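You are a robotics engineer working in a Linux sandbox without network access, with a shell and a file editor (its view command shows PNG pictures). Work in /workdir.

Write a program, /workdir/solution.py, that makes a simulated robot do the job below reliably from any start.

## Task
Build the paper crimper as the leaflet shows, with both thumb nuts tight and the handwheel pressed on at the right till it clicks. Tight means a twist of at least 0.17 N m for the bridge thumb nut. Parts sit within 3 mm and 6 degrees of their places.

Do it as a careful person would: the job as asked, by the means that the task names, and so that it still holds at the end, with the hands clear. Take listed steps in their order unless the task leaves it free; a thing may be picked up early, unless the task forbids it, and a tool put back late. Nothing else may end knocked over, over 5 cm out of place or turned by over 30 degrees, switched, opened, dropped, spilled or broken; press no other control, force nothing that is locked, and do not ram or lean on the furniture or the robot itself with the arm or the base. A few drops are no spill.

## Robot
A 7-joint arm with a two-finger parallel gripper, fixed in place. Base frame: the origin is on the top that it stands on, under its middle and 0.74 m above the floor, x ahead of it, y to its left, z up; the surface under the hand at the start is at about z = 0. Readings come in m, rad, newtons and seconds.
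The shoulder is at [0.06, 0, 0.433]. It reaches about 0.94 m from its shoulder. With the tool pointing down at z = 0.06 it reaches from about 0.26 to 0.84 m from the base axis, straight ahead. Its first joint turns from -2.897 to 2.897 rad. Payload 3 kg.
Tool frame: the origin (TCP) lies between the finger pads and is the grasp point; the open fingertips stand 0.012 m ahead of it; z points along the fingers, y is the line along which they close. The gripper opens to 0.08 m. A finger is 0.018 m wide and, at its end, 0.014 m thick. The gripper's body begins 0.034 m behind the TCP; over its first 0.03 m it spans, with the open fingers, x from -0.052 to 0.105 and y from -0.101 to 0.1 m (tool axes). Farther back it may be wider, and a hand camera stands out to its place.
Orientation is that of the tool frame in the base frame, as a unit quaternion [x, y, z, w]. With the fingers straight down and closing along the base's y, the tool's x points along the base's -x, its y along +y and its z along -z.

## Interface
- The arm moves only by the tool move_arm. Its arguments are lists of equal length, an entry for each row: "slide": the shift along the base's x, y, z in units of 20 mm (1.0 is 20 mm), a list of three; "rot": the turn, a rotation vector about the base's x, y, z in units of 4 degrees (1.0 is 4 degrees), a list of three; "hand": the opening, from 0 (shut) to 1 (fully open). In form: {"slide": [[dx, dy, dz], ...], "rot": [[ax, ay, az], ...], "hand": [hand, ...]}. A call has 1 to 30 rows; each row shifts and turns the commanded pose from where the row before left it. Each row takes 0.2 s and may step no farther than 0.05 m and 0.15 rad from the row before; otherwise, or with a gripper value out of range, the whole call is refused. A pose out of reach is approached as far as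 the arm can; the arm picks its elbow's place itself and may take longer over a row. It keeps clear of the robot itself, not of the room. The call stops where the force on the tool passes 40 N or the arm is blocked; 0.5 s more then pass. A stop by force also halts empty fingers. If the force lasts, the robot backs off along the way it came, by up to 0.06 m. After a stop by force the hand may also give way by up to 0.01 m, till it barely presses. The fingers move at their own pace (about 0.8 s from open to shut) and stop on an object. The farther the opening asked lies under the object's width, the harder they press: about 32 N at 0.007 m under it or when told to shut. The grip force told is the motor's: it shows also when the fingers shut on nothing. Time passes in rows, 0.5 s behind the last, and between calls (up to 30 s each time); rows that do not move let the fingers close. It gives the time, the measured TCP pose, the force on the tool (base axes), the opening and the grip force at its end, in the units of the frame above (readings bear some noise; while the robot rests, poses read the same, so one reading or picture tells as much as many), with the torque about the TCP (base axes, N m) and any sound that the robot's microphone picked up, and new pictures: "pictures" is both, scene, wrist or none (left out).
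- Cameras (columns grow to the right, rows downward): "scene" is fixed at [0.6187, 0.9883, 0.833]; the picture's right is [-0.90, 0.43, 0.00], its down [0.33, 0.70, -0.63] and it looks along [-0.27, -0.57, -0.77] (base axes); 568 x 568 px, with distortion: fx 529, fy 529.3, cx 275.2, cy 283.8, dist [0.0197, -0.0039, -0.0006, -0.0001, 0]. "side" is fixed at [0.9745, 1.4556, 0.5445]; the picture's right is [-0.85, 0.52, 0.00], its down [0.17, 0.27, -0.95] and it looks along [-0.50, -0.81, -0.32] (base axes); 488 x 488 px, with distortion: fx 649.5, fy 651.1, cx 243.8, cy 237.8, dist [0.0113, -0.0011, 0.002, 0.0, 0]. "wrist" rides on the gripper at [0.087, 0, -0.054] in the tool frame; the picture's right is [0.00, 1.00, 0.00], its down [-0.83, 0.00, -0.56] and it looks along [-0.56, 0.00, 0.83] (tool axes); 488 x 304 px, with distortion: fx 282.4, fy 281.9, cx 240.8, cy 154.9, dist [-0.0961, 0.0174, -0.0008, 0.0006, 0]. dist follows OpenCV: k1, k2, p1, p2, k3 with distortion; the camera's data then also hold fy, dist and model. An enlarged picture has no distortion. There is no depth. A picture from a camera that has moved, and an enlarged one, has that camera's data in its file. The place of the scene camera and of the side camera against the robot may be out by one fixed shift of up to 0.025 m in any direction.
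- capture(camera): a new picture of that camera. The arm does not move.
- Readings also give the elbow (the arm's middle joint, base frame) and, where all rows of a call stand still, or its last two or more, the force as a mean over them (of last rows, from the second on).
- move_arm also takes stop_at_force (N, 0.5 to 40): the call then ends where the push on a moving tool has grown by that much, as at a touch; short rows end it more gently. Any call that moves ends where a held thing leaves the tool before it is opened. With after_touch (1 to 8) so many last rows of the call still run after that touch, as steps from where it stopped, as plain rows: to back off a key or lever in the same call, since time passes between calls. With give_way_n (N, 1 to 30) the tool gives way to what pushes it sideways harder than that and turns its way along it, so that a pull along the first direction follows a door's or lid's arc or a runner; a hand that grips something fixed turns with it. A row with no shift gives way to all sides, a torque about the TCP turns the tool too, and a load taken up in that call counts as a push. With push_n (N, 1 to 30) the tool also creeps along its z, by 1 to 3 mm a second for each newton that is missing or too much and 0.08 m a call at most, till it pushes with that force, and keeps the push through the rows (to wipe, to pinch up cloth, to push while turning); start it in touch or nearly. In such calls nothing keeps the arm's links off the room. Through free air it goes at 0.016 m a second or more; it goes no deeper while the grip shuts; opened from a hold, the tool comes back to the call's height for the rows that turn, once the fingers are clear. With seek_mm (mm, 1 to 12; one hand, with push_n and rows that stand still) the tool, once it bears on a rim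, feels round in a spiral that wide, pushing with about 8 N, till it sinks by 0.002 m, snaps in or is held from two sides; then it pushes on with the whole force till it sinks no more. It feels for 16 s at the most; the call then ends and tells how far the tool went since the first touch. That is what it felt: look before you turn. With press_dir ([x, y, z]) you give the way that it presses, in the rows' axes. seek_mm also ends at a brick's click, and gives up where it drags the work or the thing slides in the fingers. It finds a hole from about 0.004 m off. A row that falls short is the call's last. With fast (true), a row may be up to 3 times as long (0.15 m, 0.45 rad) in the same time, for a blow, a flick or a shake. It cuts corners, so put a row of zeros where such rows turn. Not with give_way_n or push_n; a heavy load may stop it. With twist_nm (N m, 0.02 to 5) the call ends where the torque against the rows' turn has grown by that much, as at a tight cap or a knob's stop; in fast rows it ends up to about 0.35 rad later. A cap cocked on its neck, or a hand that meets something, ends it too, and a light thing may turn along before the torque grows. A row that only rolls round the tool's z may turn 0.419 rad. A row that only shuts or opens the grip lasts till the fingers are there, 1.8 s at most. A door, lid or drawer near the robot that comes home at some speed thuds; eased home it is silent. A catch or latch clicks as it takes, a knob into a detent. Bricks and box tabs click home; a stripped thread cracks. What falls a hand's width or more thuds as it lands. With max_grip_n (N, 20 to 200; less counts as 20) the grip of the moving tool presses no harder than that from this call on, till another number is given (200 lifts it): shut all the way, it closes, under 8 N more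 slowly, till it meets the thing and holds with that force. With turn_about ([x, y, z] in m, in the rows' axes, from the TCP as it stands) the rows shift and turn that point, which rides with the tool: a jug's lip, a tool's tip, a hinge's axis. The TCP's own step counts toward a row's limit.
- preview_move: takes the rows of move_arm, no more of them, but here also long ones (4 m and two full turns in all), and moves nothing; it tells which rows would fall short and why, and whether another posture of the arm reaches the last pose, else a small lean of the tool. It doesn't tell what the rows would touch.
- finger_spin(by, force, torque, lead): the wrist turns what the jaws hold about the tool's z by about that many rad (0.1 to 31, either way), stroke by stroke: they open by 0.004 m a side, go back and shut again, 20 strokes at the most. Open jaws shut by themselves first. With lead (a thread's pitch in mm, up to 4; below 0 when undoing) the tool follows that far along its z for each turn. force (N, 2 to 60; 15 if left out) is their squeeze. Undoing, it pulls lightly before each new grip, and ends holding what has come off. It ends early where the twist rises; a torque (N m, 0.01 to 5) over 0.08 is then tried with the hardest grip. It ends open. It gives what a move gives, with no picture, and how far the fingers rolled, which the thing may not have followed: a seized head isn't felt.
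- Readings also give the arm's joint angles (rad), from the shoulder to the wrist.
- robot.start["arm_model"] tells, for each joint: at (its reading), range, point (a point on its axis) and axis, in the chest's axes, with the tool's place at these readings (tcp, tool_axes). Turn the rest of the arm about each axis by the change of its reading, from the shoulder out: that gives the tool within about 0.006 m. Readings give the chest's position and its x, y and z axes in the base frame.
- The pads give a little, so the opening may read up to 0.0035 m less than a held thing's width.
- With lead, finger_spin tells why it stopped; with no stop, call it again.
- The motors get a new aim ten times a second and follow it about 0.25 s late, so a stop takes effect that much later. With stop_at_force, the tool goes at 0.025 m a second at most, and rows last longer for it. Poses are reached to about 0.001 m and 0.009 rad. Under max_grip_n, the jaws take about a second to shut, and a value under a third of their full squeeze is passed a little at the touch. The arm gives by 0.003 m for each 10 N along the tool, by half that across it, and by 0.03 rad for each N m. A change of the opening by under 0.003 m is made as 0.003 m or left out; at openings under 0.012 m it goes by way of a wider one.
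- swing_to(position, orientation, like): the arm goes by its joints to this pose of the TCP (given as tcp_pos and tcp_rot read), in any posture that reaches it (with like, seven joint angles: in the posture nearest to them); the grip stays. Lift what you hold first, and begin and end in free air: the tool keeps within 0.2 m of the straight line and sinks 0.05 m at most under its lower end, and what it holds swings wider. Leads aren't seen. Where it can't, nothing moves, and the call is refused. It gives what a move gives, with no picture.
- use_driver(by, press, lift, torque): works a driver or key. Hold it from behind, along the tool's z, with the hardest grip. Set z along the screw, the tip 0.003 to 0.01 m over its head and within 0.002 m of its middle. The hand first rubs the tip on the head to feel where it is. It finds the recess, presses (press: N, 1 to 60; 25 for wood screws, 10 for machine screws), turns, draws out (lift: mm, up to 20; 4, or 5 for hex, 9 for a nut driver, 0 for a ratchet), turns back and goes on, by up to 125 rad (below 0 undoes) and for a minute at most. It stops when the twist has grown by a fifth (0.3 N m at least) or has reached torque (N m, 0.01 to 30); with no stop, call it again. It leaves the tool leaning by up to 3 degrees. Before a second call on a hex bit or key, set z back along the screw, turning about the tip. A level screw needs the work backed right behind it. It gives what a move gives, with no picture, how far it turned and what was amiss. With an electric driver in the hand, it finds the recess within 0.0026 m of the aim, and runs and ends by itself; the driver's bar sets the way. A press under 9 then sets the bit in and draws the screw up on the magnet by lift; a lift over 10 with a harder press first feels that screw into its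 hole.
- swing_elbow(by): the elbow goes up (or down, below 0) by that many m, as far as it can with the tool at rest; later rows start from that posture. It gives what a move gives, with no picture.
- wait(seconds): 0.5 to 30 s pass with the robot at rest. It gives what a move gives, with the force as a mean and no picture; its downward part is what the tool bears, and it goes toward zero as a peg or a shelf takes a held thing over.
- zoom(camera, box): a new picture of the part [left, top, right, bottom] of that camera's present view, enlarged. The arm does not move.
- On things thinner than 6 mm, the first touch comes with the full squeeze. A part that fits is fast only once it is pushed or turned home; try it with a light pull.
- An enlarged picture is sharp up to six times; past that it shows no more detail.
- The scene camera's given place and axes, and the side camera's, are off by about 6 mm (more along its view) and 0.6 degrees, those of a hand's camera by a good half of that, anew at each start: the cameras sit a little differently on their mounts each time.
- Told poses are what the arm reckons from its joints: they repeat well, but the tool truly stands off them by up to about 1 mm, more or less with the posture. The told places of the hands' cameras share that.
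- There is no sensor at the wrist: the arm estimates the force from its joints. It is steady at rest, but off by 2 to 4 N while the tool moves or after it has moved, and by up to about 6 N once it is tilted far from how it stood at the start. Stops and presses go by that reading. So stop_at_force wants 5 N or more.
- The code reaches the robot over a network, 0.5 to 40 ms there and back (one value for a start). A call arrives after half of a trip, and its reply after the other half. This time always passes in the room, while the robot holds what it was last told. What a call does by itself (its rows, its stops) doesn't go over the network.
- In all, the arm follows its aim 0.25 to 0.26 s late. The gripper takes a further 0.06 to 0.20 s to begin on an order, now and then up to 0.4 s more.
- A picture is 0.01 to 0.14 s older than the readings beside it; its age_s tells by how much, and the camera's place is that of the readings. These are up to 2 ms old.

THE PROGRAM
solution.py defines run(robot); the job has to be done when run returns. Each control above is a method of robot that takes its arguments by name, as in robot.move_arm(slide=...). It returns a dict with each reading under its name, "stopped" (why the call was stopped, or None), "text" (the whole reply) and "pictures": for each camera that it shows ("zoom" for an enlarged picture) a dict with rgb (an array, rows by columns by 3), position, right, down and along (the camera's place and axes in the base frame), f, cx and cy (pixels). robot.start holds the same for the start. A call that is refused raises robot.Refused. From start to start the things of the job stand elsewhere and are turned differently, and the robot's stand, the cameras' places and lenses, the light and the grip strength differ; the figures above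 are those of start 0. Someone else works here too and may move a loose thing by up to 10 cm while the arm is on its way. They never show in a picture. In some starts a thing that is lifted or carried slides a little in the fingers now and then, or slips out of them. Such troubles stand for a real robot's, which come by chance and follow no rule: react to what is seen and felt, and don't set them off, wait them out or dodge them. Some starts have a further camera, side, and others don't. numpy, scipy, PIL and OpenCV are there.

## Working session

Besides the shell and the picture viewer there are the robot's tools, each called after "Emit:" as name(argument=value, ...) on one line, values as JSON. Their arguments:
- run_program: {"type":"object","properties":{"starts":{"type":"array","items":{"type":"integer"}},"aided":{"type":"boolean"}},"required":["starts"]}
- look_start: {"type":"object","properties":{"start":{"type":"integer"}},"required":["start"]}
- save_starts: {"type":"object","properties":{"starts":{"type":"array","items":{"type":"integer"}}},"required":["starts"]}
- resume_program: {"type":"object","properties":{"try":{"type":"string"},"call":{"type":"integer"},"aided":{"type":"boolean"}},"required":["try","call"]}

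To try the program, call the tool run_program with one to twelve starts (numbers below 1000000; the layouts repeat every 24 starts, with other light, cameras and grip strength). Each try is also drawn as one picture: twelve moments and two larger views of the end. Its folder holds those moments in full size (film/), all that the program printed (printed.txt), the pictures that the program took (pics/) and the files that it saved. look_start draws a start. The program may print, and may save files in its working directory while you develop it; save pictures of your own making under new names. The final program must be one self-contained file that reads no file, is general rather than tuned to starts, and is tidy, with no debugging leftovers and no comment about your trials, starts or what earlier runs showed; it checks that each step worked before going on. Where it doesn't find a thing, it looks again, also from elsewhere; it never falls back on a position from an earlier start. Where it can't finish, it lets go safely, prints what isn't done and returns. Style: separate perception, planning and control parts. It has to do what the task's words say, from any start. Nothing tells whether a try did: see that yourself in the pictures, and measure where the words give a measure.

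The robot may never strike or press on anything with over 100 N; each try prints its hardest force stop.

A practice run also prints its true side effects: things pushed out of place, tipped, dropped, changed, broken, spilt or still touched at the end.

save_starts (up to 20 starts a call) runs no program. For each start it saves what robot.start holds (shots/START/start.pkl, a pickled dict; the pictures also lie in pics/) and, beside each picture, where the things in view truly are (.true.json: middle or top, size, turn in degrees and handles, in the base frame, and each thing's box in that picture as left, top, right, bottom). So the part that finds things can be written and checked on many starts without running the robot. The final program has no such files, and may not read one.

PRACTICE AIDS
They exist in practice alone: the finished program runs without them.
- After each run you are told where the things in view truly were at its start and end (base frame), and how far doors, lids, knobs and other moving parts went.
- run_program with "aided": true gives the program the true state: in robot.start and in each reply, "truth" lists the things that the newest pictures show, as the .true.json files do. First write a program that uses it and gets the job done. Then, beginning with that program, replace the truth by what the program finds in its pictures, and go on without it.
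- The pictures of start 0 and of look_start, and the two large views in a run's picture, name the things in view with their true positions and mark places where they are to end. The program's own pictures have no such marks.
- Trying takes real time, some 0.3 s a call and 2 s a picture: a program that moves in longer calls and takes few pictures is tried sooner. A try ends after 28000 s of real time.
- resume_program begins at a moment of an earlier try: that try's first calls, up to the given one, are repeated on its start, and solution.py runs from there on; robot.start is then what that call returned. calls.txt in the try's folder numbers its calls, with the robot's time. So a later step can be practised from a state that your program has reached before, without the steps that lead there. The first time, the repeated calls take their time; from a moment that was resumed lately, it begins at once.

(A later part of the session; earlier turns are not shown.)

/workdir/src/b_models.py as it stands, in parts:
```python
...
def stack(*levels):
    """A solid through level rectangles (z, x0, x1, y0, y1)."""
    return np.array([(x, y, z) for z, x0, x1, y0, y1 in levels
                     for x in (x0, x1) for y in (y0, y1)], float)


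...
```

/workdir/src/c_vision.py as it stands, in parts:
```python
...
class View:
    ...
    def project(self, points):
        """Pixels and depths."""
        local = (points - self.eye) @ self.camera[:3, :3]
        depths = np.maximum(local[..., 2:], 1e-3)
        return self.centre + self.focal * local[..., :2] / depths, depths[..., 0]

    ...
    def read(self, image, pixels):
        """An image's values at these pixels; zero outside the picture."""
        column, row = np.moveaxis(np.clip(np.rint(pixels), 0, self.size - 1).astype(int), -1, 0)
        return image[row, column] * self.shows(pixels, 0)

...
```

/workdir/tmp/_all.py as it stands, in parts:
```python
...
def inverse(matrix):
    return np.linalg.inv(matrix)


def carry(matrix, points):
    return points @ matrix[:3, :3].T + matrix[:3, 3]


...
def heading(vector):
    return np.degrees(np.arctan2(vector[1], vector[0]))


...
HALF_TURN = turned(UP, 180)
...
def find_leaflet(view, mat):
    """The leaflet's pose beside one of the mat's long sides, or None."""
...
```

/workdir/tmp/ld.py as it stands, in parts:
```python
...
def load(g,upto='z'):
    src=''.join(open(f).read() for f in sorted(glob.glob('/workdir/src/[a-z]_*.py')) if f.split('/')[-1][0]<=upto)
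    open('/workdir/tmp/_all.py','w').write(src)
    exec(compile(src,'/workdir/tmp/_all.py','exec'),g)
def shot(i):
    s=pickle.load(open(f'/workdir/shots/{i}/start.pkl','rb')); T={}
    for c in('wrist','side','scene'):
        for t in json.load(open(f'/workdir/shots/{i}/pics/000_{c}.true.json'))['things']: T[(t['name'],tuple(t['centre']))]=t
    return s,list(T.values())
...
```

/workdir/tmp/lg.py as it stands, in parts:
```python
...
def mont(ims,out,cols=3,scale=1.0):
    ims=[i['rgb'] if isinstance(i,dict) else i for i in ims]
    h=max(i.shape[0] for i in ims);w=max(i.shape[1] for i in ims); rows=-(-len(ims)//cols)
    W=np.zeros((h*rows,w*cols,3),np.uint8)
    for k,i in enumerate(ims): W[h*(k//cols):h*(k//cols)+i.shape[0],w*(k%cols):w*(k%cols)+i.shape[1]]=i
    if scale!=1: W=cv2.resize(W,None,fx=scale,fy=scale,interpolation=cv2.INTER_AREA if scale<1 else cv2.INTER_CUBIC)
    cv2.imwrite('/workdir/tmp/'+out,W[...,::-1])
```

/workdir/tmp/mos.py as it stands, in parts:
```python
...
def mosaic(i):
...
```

```bash
cd /workdir; cat src/c_vision.py
```

```text
# ================================================================================================
# Perception: pictures, and models fitted to their edges
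# ================================================================================================

def logarithm(rgb):
    return np.log(np.asarray(rgb, np.float32) + 10)


def blue_mask(rgb):
    """The large blue areas of a picture: the mat."""
    logs = cv2.blur(logarithm(rgb), (3, 3))
    mask = ((logs[..., 2] - logs[..., 0] > 0.3) & (logs[..., 1] - logs[..., 0] > 0.1))
    mask = cv2.morphologyEx(mask.astype(np.uint8), cv2.MORPH_OPEN, np.ones((5, 5), np.uint8))
    _, labels, stats, _ = cv2.connectedComponentsWithStats(mask)
    areas = stats[1:, cv2.CC_STAT_AREA]
    return np.isin(labels, 1 + np.flatnonzero(areas > max(0.15 * areas.max(initial=0), 1500)))


class View:
    """A pinhole picture and its camera. The mat's colour serves as its white balance."""

    def __init__(self, rgb, camera, focal, centre, mat_colour):
        self.rgb, self.camera, self.mat_colour = rgb, camera, mat_colour
        self.focal, self.centre = focal, np.asarray(centre, float)
        self.size = np.array(rgb.shape[1::-1])

    @classmethod
    def of(cls, picture, correction, mat_colour):
        rgb, focal, cx, cy = picture["rgb"], picture["f"], picture["cx"], picture["cy"]
        if picture.get("dist") is not None:
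            lens = np.array([[focal, 0, cx], [0, picture.get("fy", focal), cy], [0, 0, 1]])
            ideal = np.array([[focal, 0, cx], [0, focal, cy], [0, 0, 1]])
            maps = cv2.initUndistortRectifyMap(lens, np.array(picture["dist"], float), None, ideal,
                                               rgb.shape[1::-1], cv2.CV_32FC1)
            rgb = cv2.remap(rgb, *maps, cv2.INTER_CUBIC, borderMode=cv2.BORDER_REPLICATE)
        return cls(rgb, camera_pose(picture) @ correction, focal, (cx, cy), mat_colour)

    @property
    def eye(self):
        return self.camera[:3, 3]

    @cached_property
    def tone(self):
        return cv2.GaussianBlur(16 * np.sqrt(self.rgb.astype(np.float32) + 12), (0, 0), 0.9)

    @cached_property
    def grain(self):
        steps = np.linalg.norm(self.tone[::3, 2:] - self.tone[::3, :-2], axis=2)
        return float(np.clip(np.median(steps), 1.3, 3.5))

    def project(self, points):
        """Pixels and depths."""
        local = (points - self.eye) @ self.camera[:3, :3]
        depths = np.maximum(local[..., 2:], 1e-3)
        return self.centre + self.focal * local[..., :2] / depths, depths[..., 0]

    def ground(self, pixels, height):
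        """Where the rays through these pixels meet a level plane."""
        rays = np.column_stack([(pixels - self.centre) / self.focal, np.ones(len(pixels))])
        rays = rays @ self.camera[:3, :3].T
        return self.eye + rays * ((height - self.eye[2]) / np.minimum(rays[:, 2], -0.02))[:, None]

    def shows(self, pixels, border=4):
        return ((pixels >= border) & (pixels <= self.size - 1 - border)).all(-1)

    def pixel_size(self, point):
        return float(self.project(point)[1]) / self.focal

    def shrunk(self, factor):
        if factor > 0.85:
            return self
        rgb = cv2.resize(self.rgb, None, fx=factor, fy=factor, interpolation=cv2.INTER_AREA)
        return View(rgb, self.camera, self.focal * factor, (self.centre + 0.5) * factor - 0.5,
                    self.mat_colour)

    def cropped(self, points, margin):
        """The part of the picture that shows these points and a margin (in m) around them."""
        pixels, depths = self.project(points)
        margin = margin * self.focal / max(depths.min(), 0.05)
        left, top = np.clip(pixels.min(0) - margin, 0, self.size - 16).astype(int)
        right, bottom = np.maximum(pixels.max(0) + margin, (left + 16, top + 16)).astype(int)
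        return View(self.rgb[top:bottom, left:right], self.camera, self.focal,
                    self.centre - (left, top), self.mat_colour)

    def sharpened(self, details):
        """This view, enlarged, with enlarged pictures of the same camera pasted in."""
        focal = np.median([detail.focal for detail in details])
        size = np.rint(self.size * focal / self.focal).astype(int)
        centre = (self.centre + 0.5) * focal / self.focal - 0.5
        canvas = np.zeros((size[1], size[0], 3), np.uint8)
        for view in (self, *details):
            scale = focal / view.focal
            warp = np.column_stack([scale * np.eye(2), centre - scale * view.centre])
            cv2.warpAffine(view.rgb, warp, tuple(map(int, size)), canvas, cv2.INTER_CUBIC,
                           cv2.BORDER_TRANSPARENT)
        return View(canvas, self.camera, focal, centre, self.mat_colour)

    def read(self, image, pixels):
        """An image's values at these pixels; zero outside the picture."""
        column, row = np.moveaxis(np.clip(np.rint(pixels), 0, self.size - 1).astype(int), -1, 0)
        return image[row, column] * self.shows(pixels, 0)

    @cached_property
    def colours(self):
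        """How well each pixel goes with each colour, from 0 to 1."""
        red, green, blue = cv2.split(cv2.blur(logarithm(self.rgb), (3, 3)) - self.mat_colour)
        light = (red + green + blue) / 3
        redness, yellowness = red - green - 0.3, green - blue - 0.33
        warmth = redness + yellowness
        plain = ramp(warmth, -0.5, -0.3) * ramp(warmth, 0.4, 0.22)
        return {"red": ramp(redness, 0.3, 0.5) * ramp(redness - yellowness, 0.1, 0.3),
                "pink": ramp(redness - yellowness, 0.1, 0.25) * ramp(warmth, 0, 0.15),
                "gold": ramp(yellowness, 0.2, 0.4) * ramp(redness - yellowness, 0.2, 0),
                "blue": ramp(warmth, -0.3, -0.45),
                "black": plain * ramp(light, 0.25, -0.2),
                "bright": plain * ramp(light, -0.7, -0.25)}

    @cached_property
    def edge_maps(self):
        """For each of eight directions, how strong an edge of that direction lies near a pixel."""
        across = cv2.Sobel(self.tone, cv2.CV_32F, 1, 0, scale=0.25)
        down = cv2.Sobel(self.tone, cv2.CV_32F, 0, 1, scale=0.25)
        xx, yy, xy = (across ** 2).sum(2), (down ** 2).sum(2), (across * down).sum(2)
        strength = np.maximum(np.hypot(xx - yy, 2 * xy) ** 0.5 - self.grain, 0)
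        strength /= strength + 6 + self.grain
        direction = np.arctan2(2 * xy, xx - yy) / 2
        return np.array([cv2.GaussianBlur(strength * np.cos(direction - k * np.pi / 8) ** 8,
                                          (0, 0), 0.8) for k in range(8)])

    def outline(self, body, placing):
        """The mask of the pixels that a body covers."""
        mask = np.zeros(self.rgb.shape[:2], np.uint8)
        for hull in body.hulls:
            pixels = np.clip(self.project(carry(placing, hull.points))[0], -1e4, 1e4)
            cv2.fillConvexPoly(mask, cv2.convexHull(np.rint(pixels * 16).astype(np.int32)), 1, shift=4)
        return mask

    def free(self, points, blockers):
        """Which points no blocker (a body and its pose) hides."""
        free = np.ones(len(points), bool)
        for body, placing in blockers:
            back = inverse(placing)
            local, eye = carry(back, points), carry(back, self.eye)
            misses = np.linalg.norm(np.cross(unit(local - eye), body.middle - eye), axis=1)
            index = np.flatnonzero(free & (misses < body.radius))
            if len(index):
                free[index] = ~body.hides(local[index], eye)
        return free

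    def samples(self, shape, placing, blockers=()):
        """The edge points of a shape that can be seen: places, pixels and normals in the picture."""
        index = shape.visible(carry(inverse(placing), self.eye))
        points = carry(placing, shape.points[index])
        free = self.free(points, blockers)
        points, tangents = points[free], shape.tangents[index[free]] @ placing[:3, :3].T
        pixels = self.project(points)[0]
        along = unit(self.project(points + 1e-4 * tangents)[0] - pixels)
        return points, pixels, along[:, ::-1] * (1, -1)


def camera_pose(picture):
    return from_axes(picture["position"], picture["right"], picture["down"], picture["along"])


def edge_offsets(view, pixels, normals, reach):
    """How far along its normal each sample has an edge in the picture, and how clear that is."""
    steps = np.arange(-reach - 2, reach + 3.0)
    along = normals[:, ::-1] * (-1, 1)
    spots = (pixels[:, None, None] + steps[:, None, None] * normals[:, None, None]
             + spread(3, 1.5)[:, None] * along[:, None, None])
    spots = spots.astype(np.float32).reshape(len(pixels), -1, 2)
    tones = cv2.remap(view.tone, spots, None, cv2.INTER_LINEAR, borderMode=cv2.BORDER_REPLICATE)
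    tones = tones.reshape(len(pixels), len(steps), -1, 3).mean(2)
    slopes = np.linalg.norm(tones[:, 2:] - tones[:, :-2], axis=2)
    before, peak, after = slopes[:, :-2], slopes[:, 1:-1], slopes[:, 2:]
    offsets = steps[2:-2] + 0.5 * (before - after) / np.minimum(before - 2 * peak + after, -1e-6)
    is_edge = (peak >= before) & (peak > after) & (peak > 1.8 * view.grain)
    offsets = np.where(is_edge, offsets, 0)
    merit = is_edge * np.sqrt(peak) * np.exp(-0.5 * (offsets / (0.6 * reach)) ** 2)
    best = np.arange(len(pixels)), merit.argmax(1)
    return offsets[best], is_edge[best] * np.minimum(1, peak[best] / (6 * view.grain))


def stiffness(millimetres, degrees, axes=np.eye(4)):
    """The weight matrix of a pose that is known this well along and about the given axes."""
    deviations = np.concatenate([np.multiply(millimetres, MM), np.radians(degrees)])
    rotation = np.kron(np.eye(2), axes[:3, :3])
    return rotation @ np.diag(deviations ** -2.0) @ rotation.T


@dataclass
class Fit:
    pose: np.ndarray
    weight: np.ndarray     # what the pictures say about the pose, as a weight matrix
    support: float         # the share of the model's edges that the pictures confirm
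    colour: float          # the share of its outline that has the right colour
    spill: float           # the same for a band around the outline
    seen: float            # the share of its edges that is neither hidden nor out of the picture

    @property
    def quality(self):
        contrast = max(self.colour - self.spill, 0) ** 2
        return (self.support + 0.4 * contrast * (1 - self.support)) * min(1.0, 0.2 + self.colour)


def evidence(view, kind, placing, blockers, slack):
    """The weight matrix and the pull that a picture's edges put on a model's pose."""
    points, pixels, normals = view.samples(kind.shape, placing, blockers)
    inside = view.shows(pixels)
    if inside.sum() < 10:
        return np.zeros((6, 6)), np.zeros(6)
    points, pixels, normals = points[inside], pixels[inside], normals[inside]
    pixel = view.pixel_size(points.mean(0))
    reach = int(np.clip(np.ceil(slack / pixel), 2, 24))
    offsets, clarity = edge_offsets(view, pixels, normals, reach)
    rates = np.column_stack([normals * view.focal, -((pixels - view.centre) * normals).sum(1)])
    rates = (rates / view.project(points)[1][:, None]) @ view.camera[:3, :3].T
    # Blur makes a thing look a little bigger or smaller than it is: a seventh unknown.
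    outward = pixels - pixels.mean(0)
    swelling = (outward * normals).sum(1) / np.linalg.norm(outward, axis=1).mean()
    rates = np.column_stack([rates, np.cross(points - placing[:3, 3], rates), swelling])
    blur = np.hypot(0.3, 0.1 * MM / pixel) + 0.25 * (reach - 2)
    trust = clarity / (1 + (offsets / (0.3 * reach)) ** 2) * 40 / max(len(points), 200) / blur ** 2
    weight, pull = rates.T @ (rates * trust[:, None]), rates.T @ (trust * offsets)
    shared = weight[:6, 6] / (weight[6, 6] + blur ** -2)
    return weight[:6, :6] - np.outer(shared, weight[6, :6]), pull[:6] - shared * pull[6]


def fit(views, kind, guess, prior, blockers=(), expected=None, slack=2.5 * MM):
    """Moves a model onto the edges in the pictures, from a guess that is off by up to slack."""
    expected = guess if expected is None else expected
    placing = guess
    for share in (1, 0.8, 0.6, 0.45, 0.3, 0.2, 0.1, 0, 0, 0):
        weight, pull = map(sum, zip(*[evidence(view, kind, placing, blockers, share * slack)
                                      for view in views]))
        pull = pull - prior @ difference(expected, placing)
        placing = nudged(placing, np.linalg.solve(weight + prior, pull))
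    return Fit(placing, weight, *agreement(views, kind, placing, blockers))


def agreement(views, kind, placing, blockers=()):
    """Support, colour, spill and seen share (see Fit) of a model at a pose."""
    results = []
    for view in views:
        view = view.cropped(carry(placing, kind.shape.corners), 12 * MM)
        _, pixels, normals = view.samples(kind.shape, placing, blockers)
        inside = view.shows(pixels)
        if inside.sum() < 10:
            continue
        pixel = view.pixel_size(carry(placing, kind.shape.middle))
        near = max(0.8, 0.3 * MM / pixel)
        offsets, clarity = edge_offsets(view, pixels[inside], normals[inside], int(near) + 2)
        support = np.mean(np.sqrt(clarity) * ramp(np.abs(offsets), 1.5 * near, 0.75 * near))
        outline = view.outline(kind.shape, placing)
        band = np.ones((2 * int(1 + MM / pixel) + 1,) * 2, np.uint8)
        core = np.argwhere(cv2.erode(outline, band))[::5, ::-1]
        ring = np.argwhere(cv2.dilate(outline, band, iterations=2) > cv2.dilate(outline, band))[::5, ::-1]
        depth = pixel * view.focal - kind.shape.radius / 2
        shares = []
        for area in (core, ring):
            local = np.column_stack([(area - view.centre) / view.focal, np.ones(len(area))]) * depth
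            area = area[view.free(carry(view.camera, local), blockers)]
            shares.append(view.read(view.colours[kind.colour], area).sum() / max(len(area), 1))
        total = len(kind.shape.visible(carry(inverse(placing), view.eye)))
        results.append((support, *shares, inside.sum() / total))
    if not results:
        return 0.0, 0.0, 0.0, 0.0
    results = np.array(results)
    return *np.average(results[:, :3], axis=0, weights=results[:, 3]), results[:, 3].max()
```

```bash
cd /workdir; cat src/d_search.py; cat tmp/ld.py tmp/lg.py tmp/mos.py tmp/t2.py
```

```text
# ================================================================================================
# Perception: searching pictures for things
# ================================================================================================

def sweep(view, kind, placings, shifts, blockers=(), known=None):
    """Scores each placing at each shift by the edges and the colour that it would meet."""
    maps, colour = view.edge_maps, view.colours[kind.colour]
    if known is not None:
        maps, colour = np.where(known, 0.15, maps), np.where(known, 0.4, colour)
    maps = np.pad(maps, ((0, 0), (1, 1), (1, 1)), constant_values=0.1)
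    scores = np.zeros((len(placings), len(shifts)))
    for row, placing in enumerate(placings):
        points, _, normals = view.samples(kind.shape, placing, blockers)
        if len(points) < 20:
            continue
        chosen = np.linspace(0, len(points) - 1, min(len(points), 110)).astype(int)
        channels = np.rint(np.arctan2(*normals[chosen].T[::-1]) * 8 / np.pi).astype(int) % 8
        pixels = view.project(points[chosen] + shifts[:, None])[0]
        pixels = np.clip(np.rint(pixels) + 1, 0, view.size + 1).astype(int)
        members = np.eye(8)[channels]
        counts = members.sum(0)
        means = maps[channels, pixels[..., 1], pixels[..., 0]] @ members / np.maximum(counts, 1)
        edges = np.exp(np.log(means + 0.05) @ (counts ** 0.7) / (counts ** 0.7).sum())
        filling = carry(placing, kind.shape.filling)
        filling = filling[view.free(filling, blockers)]
        tint = view.read(colour, view.project(filling + shifts[:, None])[0])
        scores[row] = edges * (0.2 + tint.sum(1) / max(len(filling), 1))
    return scores


def search_step(kind):
    return float(np.clip(kind.shape.radius / 9, 1.8 * MM, 4.5 * MM))


def lying(kind, up, yaw, floor):
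    """The pose of a kind that rests on a level floor with its middle over the origin."""
    tipping = pose(turn=(np.pi, 0, 0)) if up[2] < -0.99 else pose(
        turn=unit(np.cross(up, UP)) * np.arccos(np.clip(up[2], -1, 1)))
    placing = turned(UP, yaw) @ tipping
    middle = carry(placing, kind.shape.middle)
    return shifted(placing, (-middle[0], -middle[1], floor + kind.depth(up)))


def ways_to_lie(kind, rests, floor):
    placings = []
    for up in rests:
        span = 180 if any(np.allclose(twin[:3, :3] @ up, up) for twin in kind.twins) else 360
        count = np.radians(span) * kind.shape.radius / (1.6 * search_step(kind))
        if kind.spindle is not None and abs(kind.spindle @ up) > 0.9:
            count = 1
        level = floor + (kind.stand / 2 if up is kind.rests[0] else 0)
        placings += [lying(kind, up, yaw, level)
                     for yaw in np.linspace(0, span, int(np.ceil(count)), endpoint=False)]
    return placings


def straightened(kind, placing):
    """The same pose without the spin that a round thing doesn't show, and level if nearly so."""
    if kind.spindle is not None:
        across = np.cross(UP, placing[:3, :3] @ kind.spindle)
        if np.linalg.norm(across) > 0.07:
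            across = placing[:3, :3].T @ across * (1 if kind.spindle[0] else -1)
            placing = placing @ pose(turn=kind.spindle * np.arctan2(
                np.cross(AXIS_Y, across) @ kind.spindle, across[1]))
    up = placing[:3, :3] @ np.round(placing[2, :3])
    if up[2] / max(np.linalg.norm(up), 1e-9) > np.cos(np.radians(2.5)) and np.linalg.norm(up) < 1.1:
        middle = carry(placing, kind.shape.middle)
        placing = pose(middle, np.cross(up, UP)) @ pose(-middle) @ placing
    return placing


def best_guesses(kind, candidates, places):
    """From scored poses, the best few orientations at each of the best few places."""
    groups = []
    for _, placing in sorted(candidates, key=lambda candidate: -candidate[0]):
        middle = carry(placing, kind.shape.middle)
        group = next((group for group in groups if np.linalg.norm(
            carry(group[0], kind.shape.middle) - middle) < 0.8 * kind.shape.radius), None)
        if group is None:
            groups += [[placing]] if len(groups) < places else []
        elif len(group) < 4 and all(kind.mismatch(placing, other)[1] > 28 for other in group):
            group.append(placing)
    return groups


def promising(view, kind, spots, known):
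    """The spots that have the kind's colour, with edges of crossing directions around them."""
    size = max(int(kind.shape.radius / view.pixel_size(spots.mean(0))), 3)
    pixels = view.project(spots)[0]
    tint = view.read(cv2.blur(view.colours[kind.colour] * ~known, (size, size)), pixels)
    busy = np.array([view.read(cv2.blur(edges * ~known, (2 * size, 2 * size)), pixels)
                     for edges in view.edge_maps])
    crossing = np.minimum(busy, np.maximum(np.roll(busy, 3, 0), np.roll(busy, 4, 0))).max(0)
    merit = ramp(tint, 0.12, 0.45) * crossing
    best = np.argsort(-merit)[:7000]
    return spots[best[merit[best] > 0.001]]


def search(view, kind, spots, blockers=(), rests=None, places=2):
    """Fits of a kind that lies with its middle near one of the spots, the best first."""
    step = search_step(kind)
    placings = ways_to_lie(kind, rests or kind.rests, MAT_TOP)
    height = carry(placings[0], kind.shape.middle)[2]
    spots = np.column_stack([spots, np.full(len(spots), height)])
    spots = spots[view.shows(view.project(spots)[0], 0)]
    if not len(spots):
        return []
    view = view.cropped(spots, kind.shape.radius + 0.02)
    coarse = view.shrunk(2.2 * view.pixel_size(spots.mean(0)) / step)
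    known = np.zeros(coarse.rgb.shape[:2], bool)
    for body, placing in blockers:
        known |= cv2.dilate(coarse.outline(body, placing), None) > 0
    spots = promising(coarse, kind, spots, known)
    cell = 0.3 * np.linalg.norm(view.eye - spots.mean(0)) if len(spots) else 1
    cells = np.floor((spots - spots.min(0, initial=9)) / cell) @ (1, 1000, 0)
    candidates = []
    for number in np.unique(cells):
        group = spots[cells == number] * (1, 1, 0)
        centre = group.mean(0)
        here = [shifted(placing, centre) for placing in placings]
        scores = sweep(coarse, kind, here, group - centre, known=known)
        best = scores.argmax(0)
        for column in np.argsort(-scores.max(0))[:150]:
            candidates.append((scores[best[column], column], shifted(placings[best[column]], group[column])))
        for row, column in enumerate(scores.argmax(1)):
            candidates.append((scores[row, column], shifted(placings[row], group[column])))
    prior = stiffness((15, 15, 4), (5, 5, 20))
    fits = [max((fit([view], kind, guess, prior, blockers, slack=1.5 * step) for guess in group),
                key=lambda found: found.quality)
            for group in best_guesses(kind, candidates, places)]
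    return sorted(fits, key=lambda found: -found.quality)


def calibrate(sightings, things, camera_prior, wobble):
    """A camera's correction and the things' poses that explain best what it has seen.

    sightings are (view, number of the thing, fit), things are (pose, prior), and wobble is how
    much, in m and rad, the camera's told pose errs from one picture to the next."""
    weight = block_diag(camera_prior, *[prior for _, prior in things])
    pull = np.zeros(len(weight))
    for view, number, found in sightings:
        axes, arm = view.camera[:3, :3], found.pose[:3, 3] - view.eye
        lever = np.block([[axes, np.cross(axes.T, arm).T], [np.zeros((3, 3)), axes]])
        doubt = inverse(found.weight + np.eye(6)) + lever @ np.diag(np.repeat(wobble, 3) ** 2) @ lever.T
        rates = np.zeros((6, len(weight)))
        rates[:, :6] = -lever
        rates[:, 6 * number + 6:6 * number + 12] = np.eye(6)
        weight += rates.T @ inverse(doubt) @ rates
        pull += rates.T @ inverse(doubt) @ difference(things[number][0], found.pose)
    correction, *changes = np.linalg.solve(weight, pull).reshape(-1, 6)
    poses = [nudged(placing, change) for (placing, _), change in zip(things, changes)]
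    return pose(correction[:3], correction[3:]), poses


def spots_around(place, radius, kind):
    steps = spread(radius, search_step(kind))
    offsets = grid(steps, steps)
    return place[:2] + offsets[np.linalg.norm(offsets, axis=1) <= radius]


def spots_on(mat, margin, step):
    """Places on the mat and within a margin around it."""
    local = grid(spread(MAT_HALF[0] + margin, step), spread(MAT_HALF[1] + margin, step), [0])
    return carry(mat, local)[:, :2]


def find_mat(view):
    pixels = np.argwhere(blue_mask(view.rgb))[:, ::-1]
    if len(pixels) < 3000:
        return None
    centre, sides, angle = cv2.minAreaRect(view.ground(pixels, MAT_TOP)[:, :2].astype(np.float32))
    guess = pose((*centre, 0)) @ turned(UP, angle + 90 * (sides[1] > sides[0]))
    return fit([view], MAT, guess, stiffness((50, 50, 2), (0.1, 0.1, 5)), slack=0.04).pose


def find_leaflet(view, mat):
    """The leaflet's pose beside one of the mat's long sides, or None."""
    pink = cv2.GaussianBlur(view.colours["pink"], (0, 0), 0.005 / view.pixel_size(mat[:3, 3]))
    around = np.array([(0, 0), (0, 0.05), (-0.05, 0.015), (0.05, 0.015)])
    spots = LEAFLET_PATCHES[:, None] + around
    spots = carry(LEAFLET_FACE, np.concatenate([spots, np.zeros((*spots.shape[:2], 1))], axis=2))
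    shifts = grid(spread(0.3, 0.007), 0.33 + spread(0.17, 0.007), [0])
    best = (2.5, None)
    for side, yaw in itertools.product((mat, mat @ HALF_TURN), spread(36, 3)):
        points = carry(side, carry(turned(UP, yaw), spots) + shifts[:, None, None])
        values = view.read(pink, view.project(points)[0])
        scores = (values[..., 0] - values[..., 1:].mean(2)).sum(1)
        if scores.max() > best[0]:
            best = scores.max(), side @ pose(shifts[scores.argmax()]) @ turned(UP, yaw)
    return best[1]


import glob,pickle,json,sys,time
def load(g,upto='z'):
    src=''.join(open(f).read() for f in sorted(glob.glob('/workdir/src/[a-z]_*.py')) if f.split('/')[-1][0]<=upto)
    open('/workdir/tmp/_all.py','w').write(src)
    exec(compile(src,'/workdir/tmp/_all.py','exec'),g)
def shot(i):
    s=pickle.load(open(f'/workdir/shots/{i}/start.pkl','rb')); T={}
    for c in('wrist','side','scene'):
        for t in json.load(open(f'/workdir/shots/{i}/pics/000_{c}.true.json'))['things']: T[(t['name'],tuple(t['centre']))]=t
    return s,list(T.values())
def draw(v,items,scale=1.5,gamma=.7,blockers=()):
    import numpy as np,cv2
    im=(255*(v.rgb/255.)**gamma).astype(np.uint8); im=cv2.resize(im,None,fx=scale,fy=scale,interpolation=cv2.INTER_CUBIC)
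    for k,T,*txt in items:
        P,uv,n=v.samples(k.shape,T,blockers)
        for u in uv[::2]:
            if abs(u).max()<3000: cv2.circle(im,tuple(np.round(((u+.5)*scale-.5)*16).astype(int)),8,(0,255,0),-1,cv2.LINE_AA,4)
        if txt and len(uv): cv2.putText(im,txt[0],tuple((uv.min(0)*scale).clip(0,3000).astype(int)),0,.45,(255,255,0),1,cv2.LINE_AA)
    return im
import pickle,numpy as np,cv2
def pics(run,tag=None):
    L=pickle.load(open(f'/workdir/runs/{run}/log.pkl','rb')); out=[]
    for l in L:
        for k,p in l['pics'].items():
            if tag is None or l['tag']==tag: out.append(dict(p,tag=l['tag'],cam=k,tp=l['p'],tR=l['R'],w=l['w']))
    return out
def mont(ims,out,cols=3,scale=1.0):
    ims=[i['rgb'] if isinstance(i,dict) else i for i in ims]
    h=max(i.shape[0] for i in ims);w=max(i.shape[1] for i in ims); rows=-(-len(ims)//cols)
    W=np.zeros((h*rows,w*cols,3),np.uint8)
    for k,i in enumerate(ims): W[h*(k//cols):h*(k//cols)+i.shape[0],w*(k%cols):w*(k%cols)+i.shape[1]]=i
    if scale!=1: W=cv2.resize(W,None,fx=scale,fy=scale,interpolation=cv2.INTER_AREA if scale<1 else cv2.INTER_CUBIC)
    cv2.imwrite('/workdir/tmp/'+out,W[...,::-1])
NM={'frame':FRAME,'drive':DRIVE_ROLLER,'gold':TOP_ROLLER,'white':BEARING,'pressure':PRESSURE,'silver bridge':BRIDGE,'nut':NUT,'feed':FEED_PLATE,'handwheel':WHEEL}
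def mosaic(i):
    s,Z=pickle.load(open(f'../runs/007_start{i}/log.pkl','rb')); p=s['pictures']['scene']; mc=np.median(logarithm(p['rgb'])[blue_mask(p['rgb'])],0)
    T=shot(i)[1]; w=View.of(p,np.eye(4),mc); v=w.sharpened([View.of(z,np.eye(4),mc) for z in Z])
    mat=find_mat(w); fr=[t for t in T if 'frame' in t['name']][0]; F=pose([*fr['centre'][:2],.006])@turned(UP,fr['yaw'])
    f=search(v,FRAME,spots_around(F[:3,3],.04,FRAME),places=1)[0]
    f=fit([v],FRAME,f.pose,stiffness([50,50,50],[2,2,2]),slack=.005)
    m=fit([w],MAT,mat,stiffness([50,50,50],[2,2,2]),slack=.02)
    fix,(F,mat)=calibrate([(v,0,f),(w,1,m)],[(F,stiffness([.5,.5,.5],[.1,.1,.3])),(mat,stiffness([100,100,.3],[.05,.05,5]))],stiffness([20,20,20],[.7,.7,.7]),(1e-4,1e-4))
    v.camera=w.camera=v.camera@fix
    return v,w,F,mat,T
from ld import *; load(globals()); from lg import mont
ims=[]; exec(open('mos.py').read())
for i in map(int,sys.argv[1:]):
    v,w,F,mat,T=mosaic(i); lf=find_leaflet(w,mat)
    if (inverse(mat)@lf)[1,3]<0: mat=mat@HALF_TURN
    B=[(FRAME.shape,F),(LEAFLET_BODY,lf),(PLINTH_BODY,np.eye(4)),(RAIL_BODY,mat)]; o=str(i)
    for k,n in[(BRIDGE,1),(DRIVE_ROLLER,1),(TOP_ROLLER,1),(FEED_PLATE,1),(WHEEL,1),(NUT,2),(BEARING,2),(PRESSURE,2)]:
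        t0=time.time(); fs=search(v,k,spots_on(mat,.1,search_step(k)),B,places=n+2)
        o+=f' | {k.name.split()[-2 if k in(BEARING,PRESSURE,DRIVE_ROLLER,TOP_ROLLER) else -1][:4]} t{time.time()-t0:.0f}'
        for j,f in enumerate(fs[:n+1]):
            c=carry(f.pose,k.shape.middle); tt=[t for t in T for key,kk in NM.items() if key in t['name'] and kk is k]
            e=min([np.linalg.norm(c-t['centre']) for t in tt],default=0)*1e3; odd=abs(f.pose[2,2])<.97 and k not in(DRIVE_ROLLER,TOP_ROLLER,WHEEL)
            o+=f' {f.quality:.2f}'+(f'[{e:.0f}'+(f' up{np.round(f.pose[2,:3],1)}' if odd else '')+']' if j<n else '')
            if (j<n and (e>10 or odd or f.quality<.6)) or (j==n and f.quality>.55):
                im=cv2.resize(draw(v.cropped(c[None],k.shape.radius+.02),[(k,f.pose)],3),(250,250)); cv2.putText(im,f'{i} {f.support:.2f} {f.colour:.2f} {f.spill:.2f} {f.seen:.2f}',(3,15),0,.5,(255,255,0)); ims.append(im)
            if j<n and f.quality>.5: B.append((k.shape,f.pose))
    print(o)
mont(ims,'a.png',6)
```

```bash
cd /workdir; cat dev/kin.py; cat dev/base.py; ls runs shots; python -c "
import pickle
s=pickle.load(open('shots/0/start.pkl','rb'))
print(s.keys()); print(s['arm_model']); print(s['text'][:1500])"
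```

```text
JP=np.array([[.06,0,.433],[.06,0,.433],[.06,0,.749],[.1425,0,.749],[.06,0,1.133],[.06,0,1.133],[-.028,0,1.24],[-.028,0,1.34]])
JAX=[2,1,2,1,2,1,2]
QLO=np.array([-2.862,-1.728,-2.862,0.105,-2.862,-0.576,-3.648]); QHI=np.array([2.862,1.728,2.862,3.037,2.862,3.124,2.077])
def fk(q):
    q=np.atleast_2d(q); n=len(q); R=np.tile(np.eye(3),(n,1,1)); p=np.tile(JP[0],(n,1)); P=[];A=[]
    for j in range(7):
        P.append(p); A.append(R[:,:,JAX[j]]); v=np.zeros((n,3)); v[:,JAX[j]]=q[:,j]
        R=R@Rot.from_rotvec(v).as_matrix(); p=p+R@(JP[j+1]-JP[j])
    return p,R,np.stack(P,1),np.stack(A,1)
def ik(p,R,it=60):
    p=np.atleast_2d(p); R=R.reshape(-1,3,3); n=len(p)
    az=np.arctan2(p[:,1],p[:,0]-.06); yaw=np.arctan2(-R[:,0,1],R[:,1,1])
    q=np.tile([0,.5,0,1.9,0,.8,0.],(n,1)); q[:,0]=az; q[:,6]=(az-yaw+.785+np.pi)%(2*np.pi)-np.pi-.785
    lo=QLO+.04; hi=QHI-.04; lo[3]=.5; lo[5]=.1
    for k in range(it):
        x,Q,P,A=fk(q)
        e=np.c_[p-x,.3*Rot.from_matrix(R@Q.transpose(0,2,1)).as_rotvec()]
        J=np.concatenate([np.cross(A,x[:,None]-P),.3*A],2).transpose(0,2,1)
        Ji=J.transpose(0,2,1)@np.linalg.inv(J@J.transpose(0,2,1)+1e-4*np.eye(6))
        z=np.zeros((n,7))
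        if k<it-15: z[:,2]=-.1*q[:,2]; z[:,4]=-.1*q[:,4]
        d=(Ji@(e-(J@z[...,None])[...,0])[...,None])[...,0]+z
        d/=np.maximum(1,np.abs(d).max(1)/.3)[:,None]
        q=np.clip(q+d,lo,hi)
    return q,np.linalg.norm(e,axis=1)
def swing(b,p,R):
    q,e=ik(p,R)
    if e[0]>0.002: return False
    try: b.take(b.r.swing_to(position=list(map(float,p)),orientation=list(map(float,Rot.from_matrix(R).as_quat())),like=list(map(float,q[0]))))
    except b.r.Refused as x: print('refused',x); return False

    return True
import numpy as np, pickle, time
from scipy.spatial.transform import Rotation as Rot
def Rz(a):
    c,s=np.cos(a),np.sin(a); return np.array([[c,-s,0],[s,c,0],[0,0,1.]])
def rv(v): return Rot.from_rotvec(v).as_matrix()
def lg(R): return Rot.from_matrix(R).as_rotvec()
DOWN=np.diag([-1.,1,-1])
def down(yaw,pitch=0.): return Rz(yaw)@DOWN@rv([0,pitch,0])
CAMP=np.array([0.087,0,-0.054]); CAMA=np.array([-0.5629,0,0.8266])
class Bot:
    def __init__(s,robot):
        s.r=robot; s.log=[]; s.hand=1.0; s.take(robot.start,'start')
    def take(s,o,tag=''):
        if 'tcp_pos' in o:
            s.p=np.array(o['tcp_pos']); s.R=Rot.from_quat(o['tcp_rot']).as_matrix(); s.q=np.array(o['joint angles']); s.o=o
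        if o.get('truth'): s.truth=o['truth']
        s.log.append(dict(tag=tag,p=s.p,R=s.R,q=s.q,text=o['text'],w=s.o['gripper_width'],truth=o.get('truth'),pics=o.get('pictures',{})))
        return o
    def rows(s,dp,dr,n,hand=None,**kw):
        if hand is not None: s.hand=hand
        kw.setdefault('pictures','none')
        return s.take(s.r.move_arm(slide=[list(map(float,dp/n/0.02))]*n,rot=[list(map(float,dr/n/np.radians(4)))]*n,hand=[s.hand]*n,**kw))
    def go(s,p,R,step=0.04,hand=None,turn=None,**kw):
        dp=np.array(p)-s.p; dr=lg(R@s.R.T)
        n=int(max(1,np.ceil(np.linalg.norm(dp)/step),np.ceil(np.linalg.norm(dr)/0.14)))
        return s.rows(dp,dr,min(n,30),hand,**kw)
    def yaw(s):
        y=s.R[:,1]; return np.arctan2(-y[0],y[1])
    def goyaw(s,p,yaw,pitch=0.):
        az=np.arctan2(p[1],p[0]-0.06); az0=np.arctan2(s.p[1],s.p[0]-0.06)
        d=(yaw-s.yaw()+np.pi)%(2*np.pi)-np.pi
        c=[d,d-2*np.pi,d+2*np.pi]
        d=min(c,key=lambda d:abs(s.q[6]+az-az0-d+0.785))
        y0=s.yaw(); p0=s.p.copy()
        k=int(np.ceil(abs(d)/2.5)) or 1
        for i in range(1,k+1):
            s.go(p0+(np.array(p)-p0)*i/k,down(y0+d*i/k,pitch))
        e=np.linalg.norm(s.p-p),np.linalg.norm(lg(down(yaw,pitch)@s.R.T))
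        if e[0]>0.003 or e[1]>0.03: print('short',e,s.q,s.o['text'][:300])
    def view(s,X,yaw,dist,pitch=0.):
        R=down(yaw,pitch); return np.array(X)-R@CAMA*dist-R@CAMP
    def zoom_at(s,X,half,tag,cam='wrist'):
        c=s.r.start['pictures'][cam]
        if cam=='wrist':
            v=s.R.T@(np.array(X)-s.p)-CAMP; d=v@CAMA; u=v[1]/d; w=(v@np.array([-0.8266,0,-0.5629]))/d
        else:
            v=np.array(X)-c['position']; d=v@c['along']; u=v@c['right']/d; w=v@c['down']/d
        H,W=c['rgb'].shape[:2]
        u=c['cx']+c['f']*u; w=c['cy']+c['f']*w; h=half/d*c['f']; hh=h
        box=[int(max(0,u-h)),int(max(0,w-hh)),int(min(W,u+h)),int(min(H,w+hh))]
        o=s.take(s.r.zoom(camera=cam,box=box),tag)
        
        return o
    def cap(s,cam,tag): return s.take(s.r.capture(camera=cam),tag)
    def save(s): pickle.dump(s.log,open('log.pkl','wb'))
    def thing(s,name,k=0):
        t=s.r.start['truth']; t=t['things'] if isinstance(t,dict) else t
        t=[x for x in t if name in x['name']][k]; return np.array(t['centre']),np.radians(t['yaw'])
runs:
002_start0
003_start5
004_start5
005_start5
006_start0
006_start9
007_start0
007_start1
007_start10
007_start11
007_start2
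007_start3
007_start4
007_start5
007_start6
007_start7
007_start8
007_start9

shots:
0
1
10
11
2
3
4
5
6
7
8
9
dict_keys(['stopped', 'text', 'time_s', 'tcp_pos', 'tcp_rot', 'ft_force', 'ft_torque', 'gripper_width', 'grasp_force', 'joint angles', 'elbow', 'chest position', 'chest axes', 'pictures', 'arm_model'])
{'at': [0.74944, -0.30072, -0.12147, 2.4836, -0.04381, 0.95679, 0.65886], 'range': [[-2.86234, 2.86234], [-1.72788, 1.72788], [-2.86234, 2.86234], [0.10472, 3.03687], [-2.86234, 2.86234], [-0.57596, 3.12414], [-3.64774, 2.07694]], 'point': [[0.06, 0.0, 0.0], [0.06, 0.0, 0.0], [-0.0085, -0.0637, 0.3019], [0.0556, -0.0178, 0.3261], [0.3436, 0.2005, 0.1723], [0.3436, 0.2005, 0.1723], [0.4132, 0.2544, 0.0653]], 'axis': [[0.0, 0.0, 1.0], [-0.6812, 0.7321, 0.0], [-0.2168, -0.2017, 0.9551], [-0.5915, 0.8055, 0.0359], [0.6465, 0.5003, -0.576], [-0.612, 0.7909, 0.0001], [0.0, 0.0002, -1.0]], 'slides': [False, False, False, False, False, False, False], 'tcp': [0.4132, 0.2544, -0.0347], 'tool_axes': [[-1.0, 0.0004, 0.0], [0.0004, 1.0, 0.0002], [0.0, 0.0002, -1.0]]}
time_s: 0.0
tcp_pos: [0.4133, 0.2544, 0.3983]
tcp_rot: [0.0, 1.0, 0.0, 0.0]
ft_force: [0.0, 0.0, 0.0]
ft_torque: [0.0, 0.0, 0.0]
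gripper_width: 0.08
grasp_force: 0.0
joint angles: [0.749, -0.3, -0.122, 2.484, -0.044, 0.956, 0.66]
elbow: [0.0561, -0.0179, 0.7591]
chest position: [0.0001, 0.0, 0.433]
chest axes: [[1.0, -0.0002, 0.0], [0.0002, 1.0, 0.0], [0.0, 0.0, 1.0]]
```

View /workdir/start0/pics/000_scene.png

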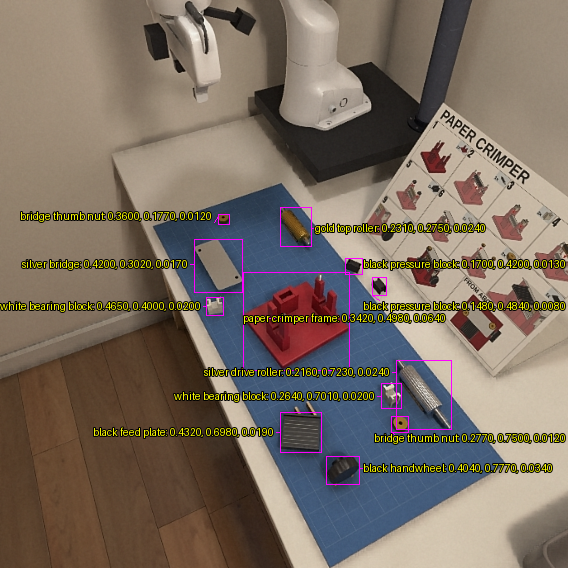

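```bash
cd /workdir/tmp; cat > t3.py <<'E'
from ld import *; load(globals()); from lg import mont
ims=[]; exec(open('mos.py').read())
for i in range(12):
    v,w,F,mat,T=mosaic(i); lf=find_leaflet(w,mat)
    if (inverse(mat)@lf)[1,3]<0: mat=mat@HALF_TURN
    print(i,'mat',np.round(mat[:2,3],3),round(heading(mat[:3,0])),'leaf',np.round((inverse(mat)@lf)[:2,3],3),round(heading((inverse(mat)@lf)[:3,0])),'frame in mat',np.round((inverse(mat)@F)[:2,3],3),round(heading((inverse(mat)@F)[:3,0])), 'cam',np.round(w.eye,2), 'side' in shot(i)[0]['pictures'])
    xs=np.arange(-.7,.8,.004); ys=np.arange(.55,-.35,-.004)
    P=np.stack([*np.meshgrid(xs,ys),np.zeros((len(ys),len(xs)))],-1)
    uv=w.project(carry(mat,P))[0].astype(np.float32)
    im=cv2.remap(w.rgb,uv,None,cv2.INTER_LINEAR); 
    for x in(.4,.5,.6): cv2.line(im,(int((x+.7)/.004),0),(int((x+.7)/.004),225),(0,255,0),1)
    cv2.putText(im,str(i),(3,15),0,.5,(255,255,0)); ims.append(im)
mont(ims,'a.png',3)
E
python t3.py; python - <<'E'
import json
for i in (0,5,9):
    names=set()
    for c in ('scene','side','wrist'):
        try: T=json.load(open(f'/workdir/shots/{i}/pics/000_{c}.true.json'))
        except: continue
        for t in T['things']: names.add(t['name'])
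    print(names)
print(T['things'][0], T.keys())
E
```

```text
0 mat [0.335 0.5  ] 92 leaf [0.035 0.351] 3 frame in mat [-0.002 -0.007] -83 cam [0.62 1.   0.83] True
1 mat [ 0.476 -0.316] 2 leaf [-0.035  0.337] -3 frame in mat [0.027 0.075] 155 cam [ 1.09 -0.68  0.71] True
2 mat [ 0.501 -0.266] 2 leaf [-0.014  0.344] -3 frame in mat [-0.012 -0.005] -59 cam [ 0.03 -0.73  0.76] True
3 mat [ 0.474 -0.274] 1 leaf [-0.028  0.323] 9 frame in mat [0.037 0.089] -94 cam [ 0.02 -0.55  0.9 ] True
4 mat [0.341 0.474] 88 leaf [0.007 0.365] 18 frame in mat [-0.003  0.015] 0 cam [0.56 0.94 0.88] True
5 mat [0.515 0.127] 45 leaf [0.077 0.323] -12 frame in mat [-0.004  0.017] 0 cam [1.17 0.2  0.8 ] True
6 mat [0.514 0.129] 45 leaf [0.021 0.309] 9 frame in mat [-0.015  0.032] 49 cam [1.29 0.44 1.12] True
7 mat [0.528 0.131] 46 leaf [0.105 0.309] -6 frame in mat [-0.021  0.074] 99 cam [1.17 0.18 0.79] True
8 mat [0.53  0.126] 43 leaf [0.042 0.351] 0 frame in mat [-0.02  -0.069] -86 cam [1.1  0.15 0.82] True
9 mat [ 0.281 -0.257] 90 leaf [-0.119  0.323] 6 frame in mat [0.001 0.039] 103 cam [0.64 0.32 0.83] True
10 mat [0.333 0.404] 88 leaf [0.035 0.358] 15 frame in mat [ 0.026 -0.019] -114 cam [0.64 0.98 0.81] True
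11 mat [ 0.416 -0.312] -2 leaf [0.035 0.33 ] 12 frame in mat [ 0.017 -0.087] -18 cam [ 1.07 -0.52  0.71] True
{'silver bridge', 'paper crimper frame', 'silver drive roller', 'gold top roller', 'black feed plate', 'black pressure block', 'black handwheel', 'white bearing block', 'bridge thumb nut'}
{'silver bridge', 'paper crimper frame', 'silver drive roller', 'gold top roller', 'black feed plate', 'blue project board', 'black pressure block', 'black handwheel', 'white bearing block', 'bridge thumb nut'}
{'silver bridge', 'paper crimper frame', 'silver drive roller', 'gold top roller', 'black feed plate', 'blue project board', 'black pressure block', 'black handwheel', 'white bearing block', 'paper crimper leaflet', 'bridge thumb nut'}
{'name': 'paper crimper frame', 'centre': [0.242, -0.256, 0.064], 'size': [0.15, 0.135, 0.116], 'yaw': -167.0, 'tilt': 0, 'foot_top_z': [0.006, 0.122], 'box': [246, 3, 358, 150]} dict_keys(['time_s', 'things'])
```

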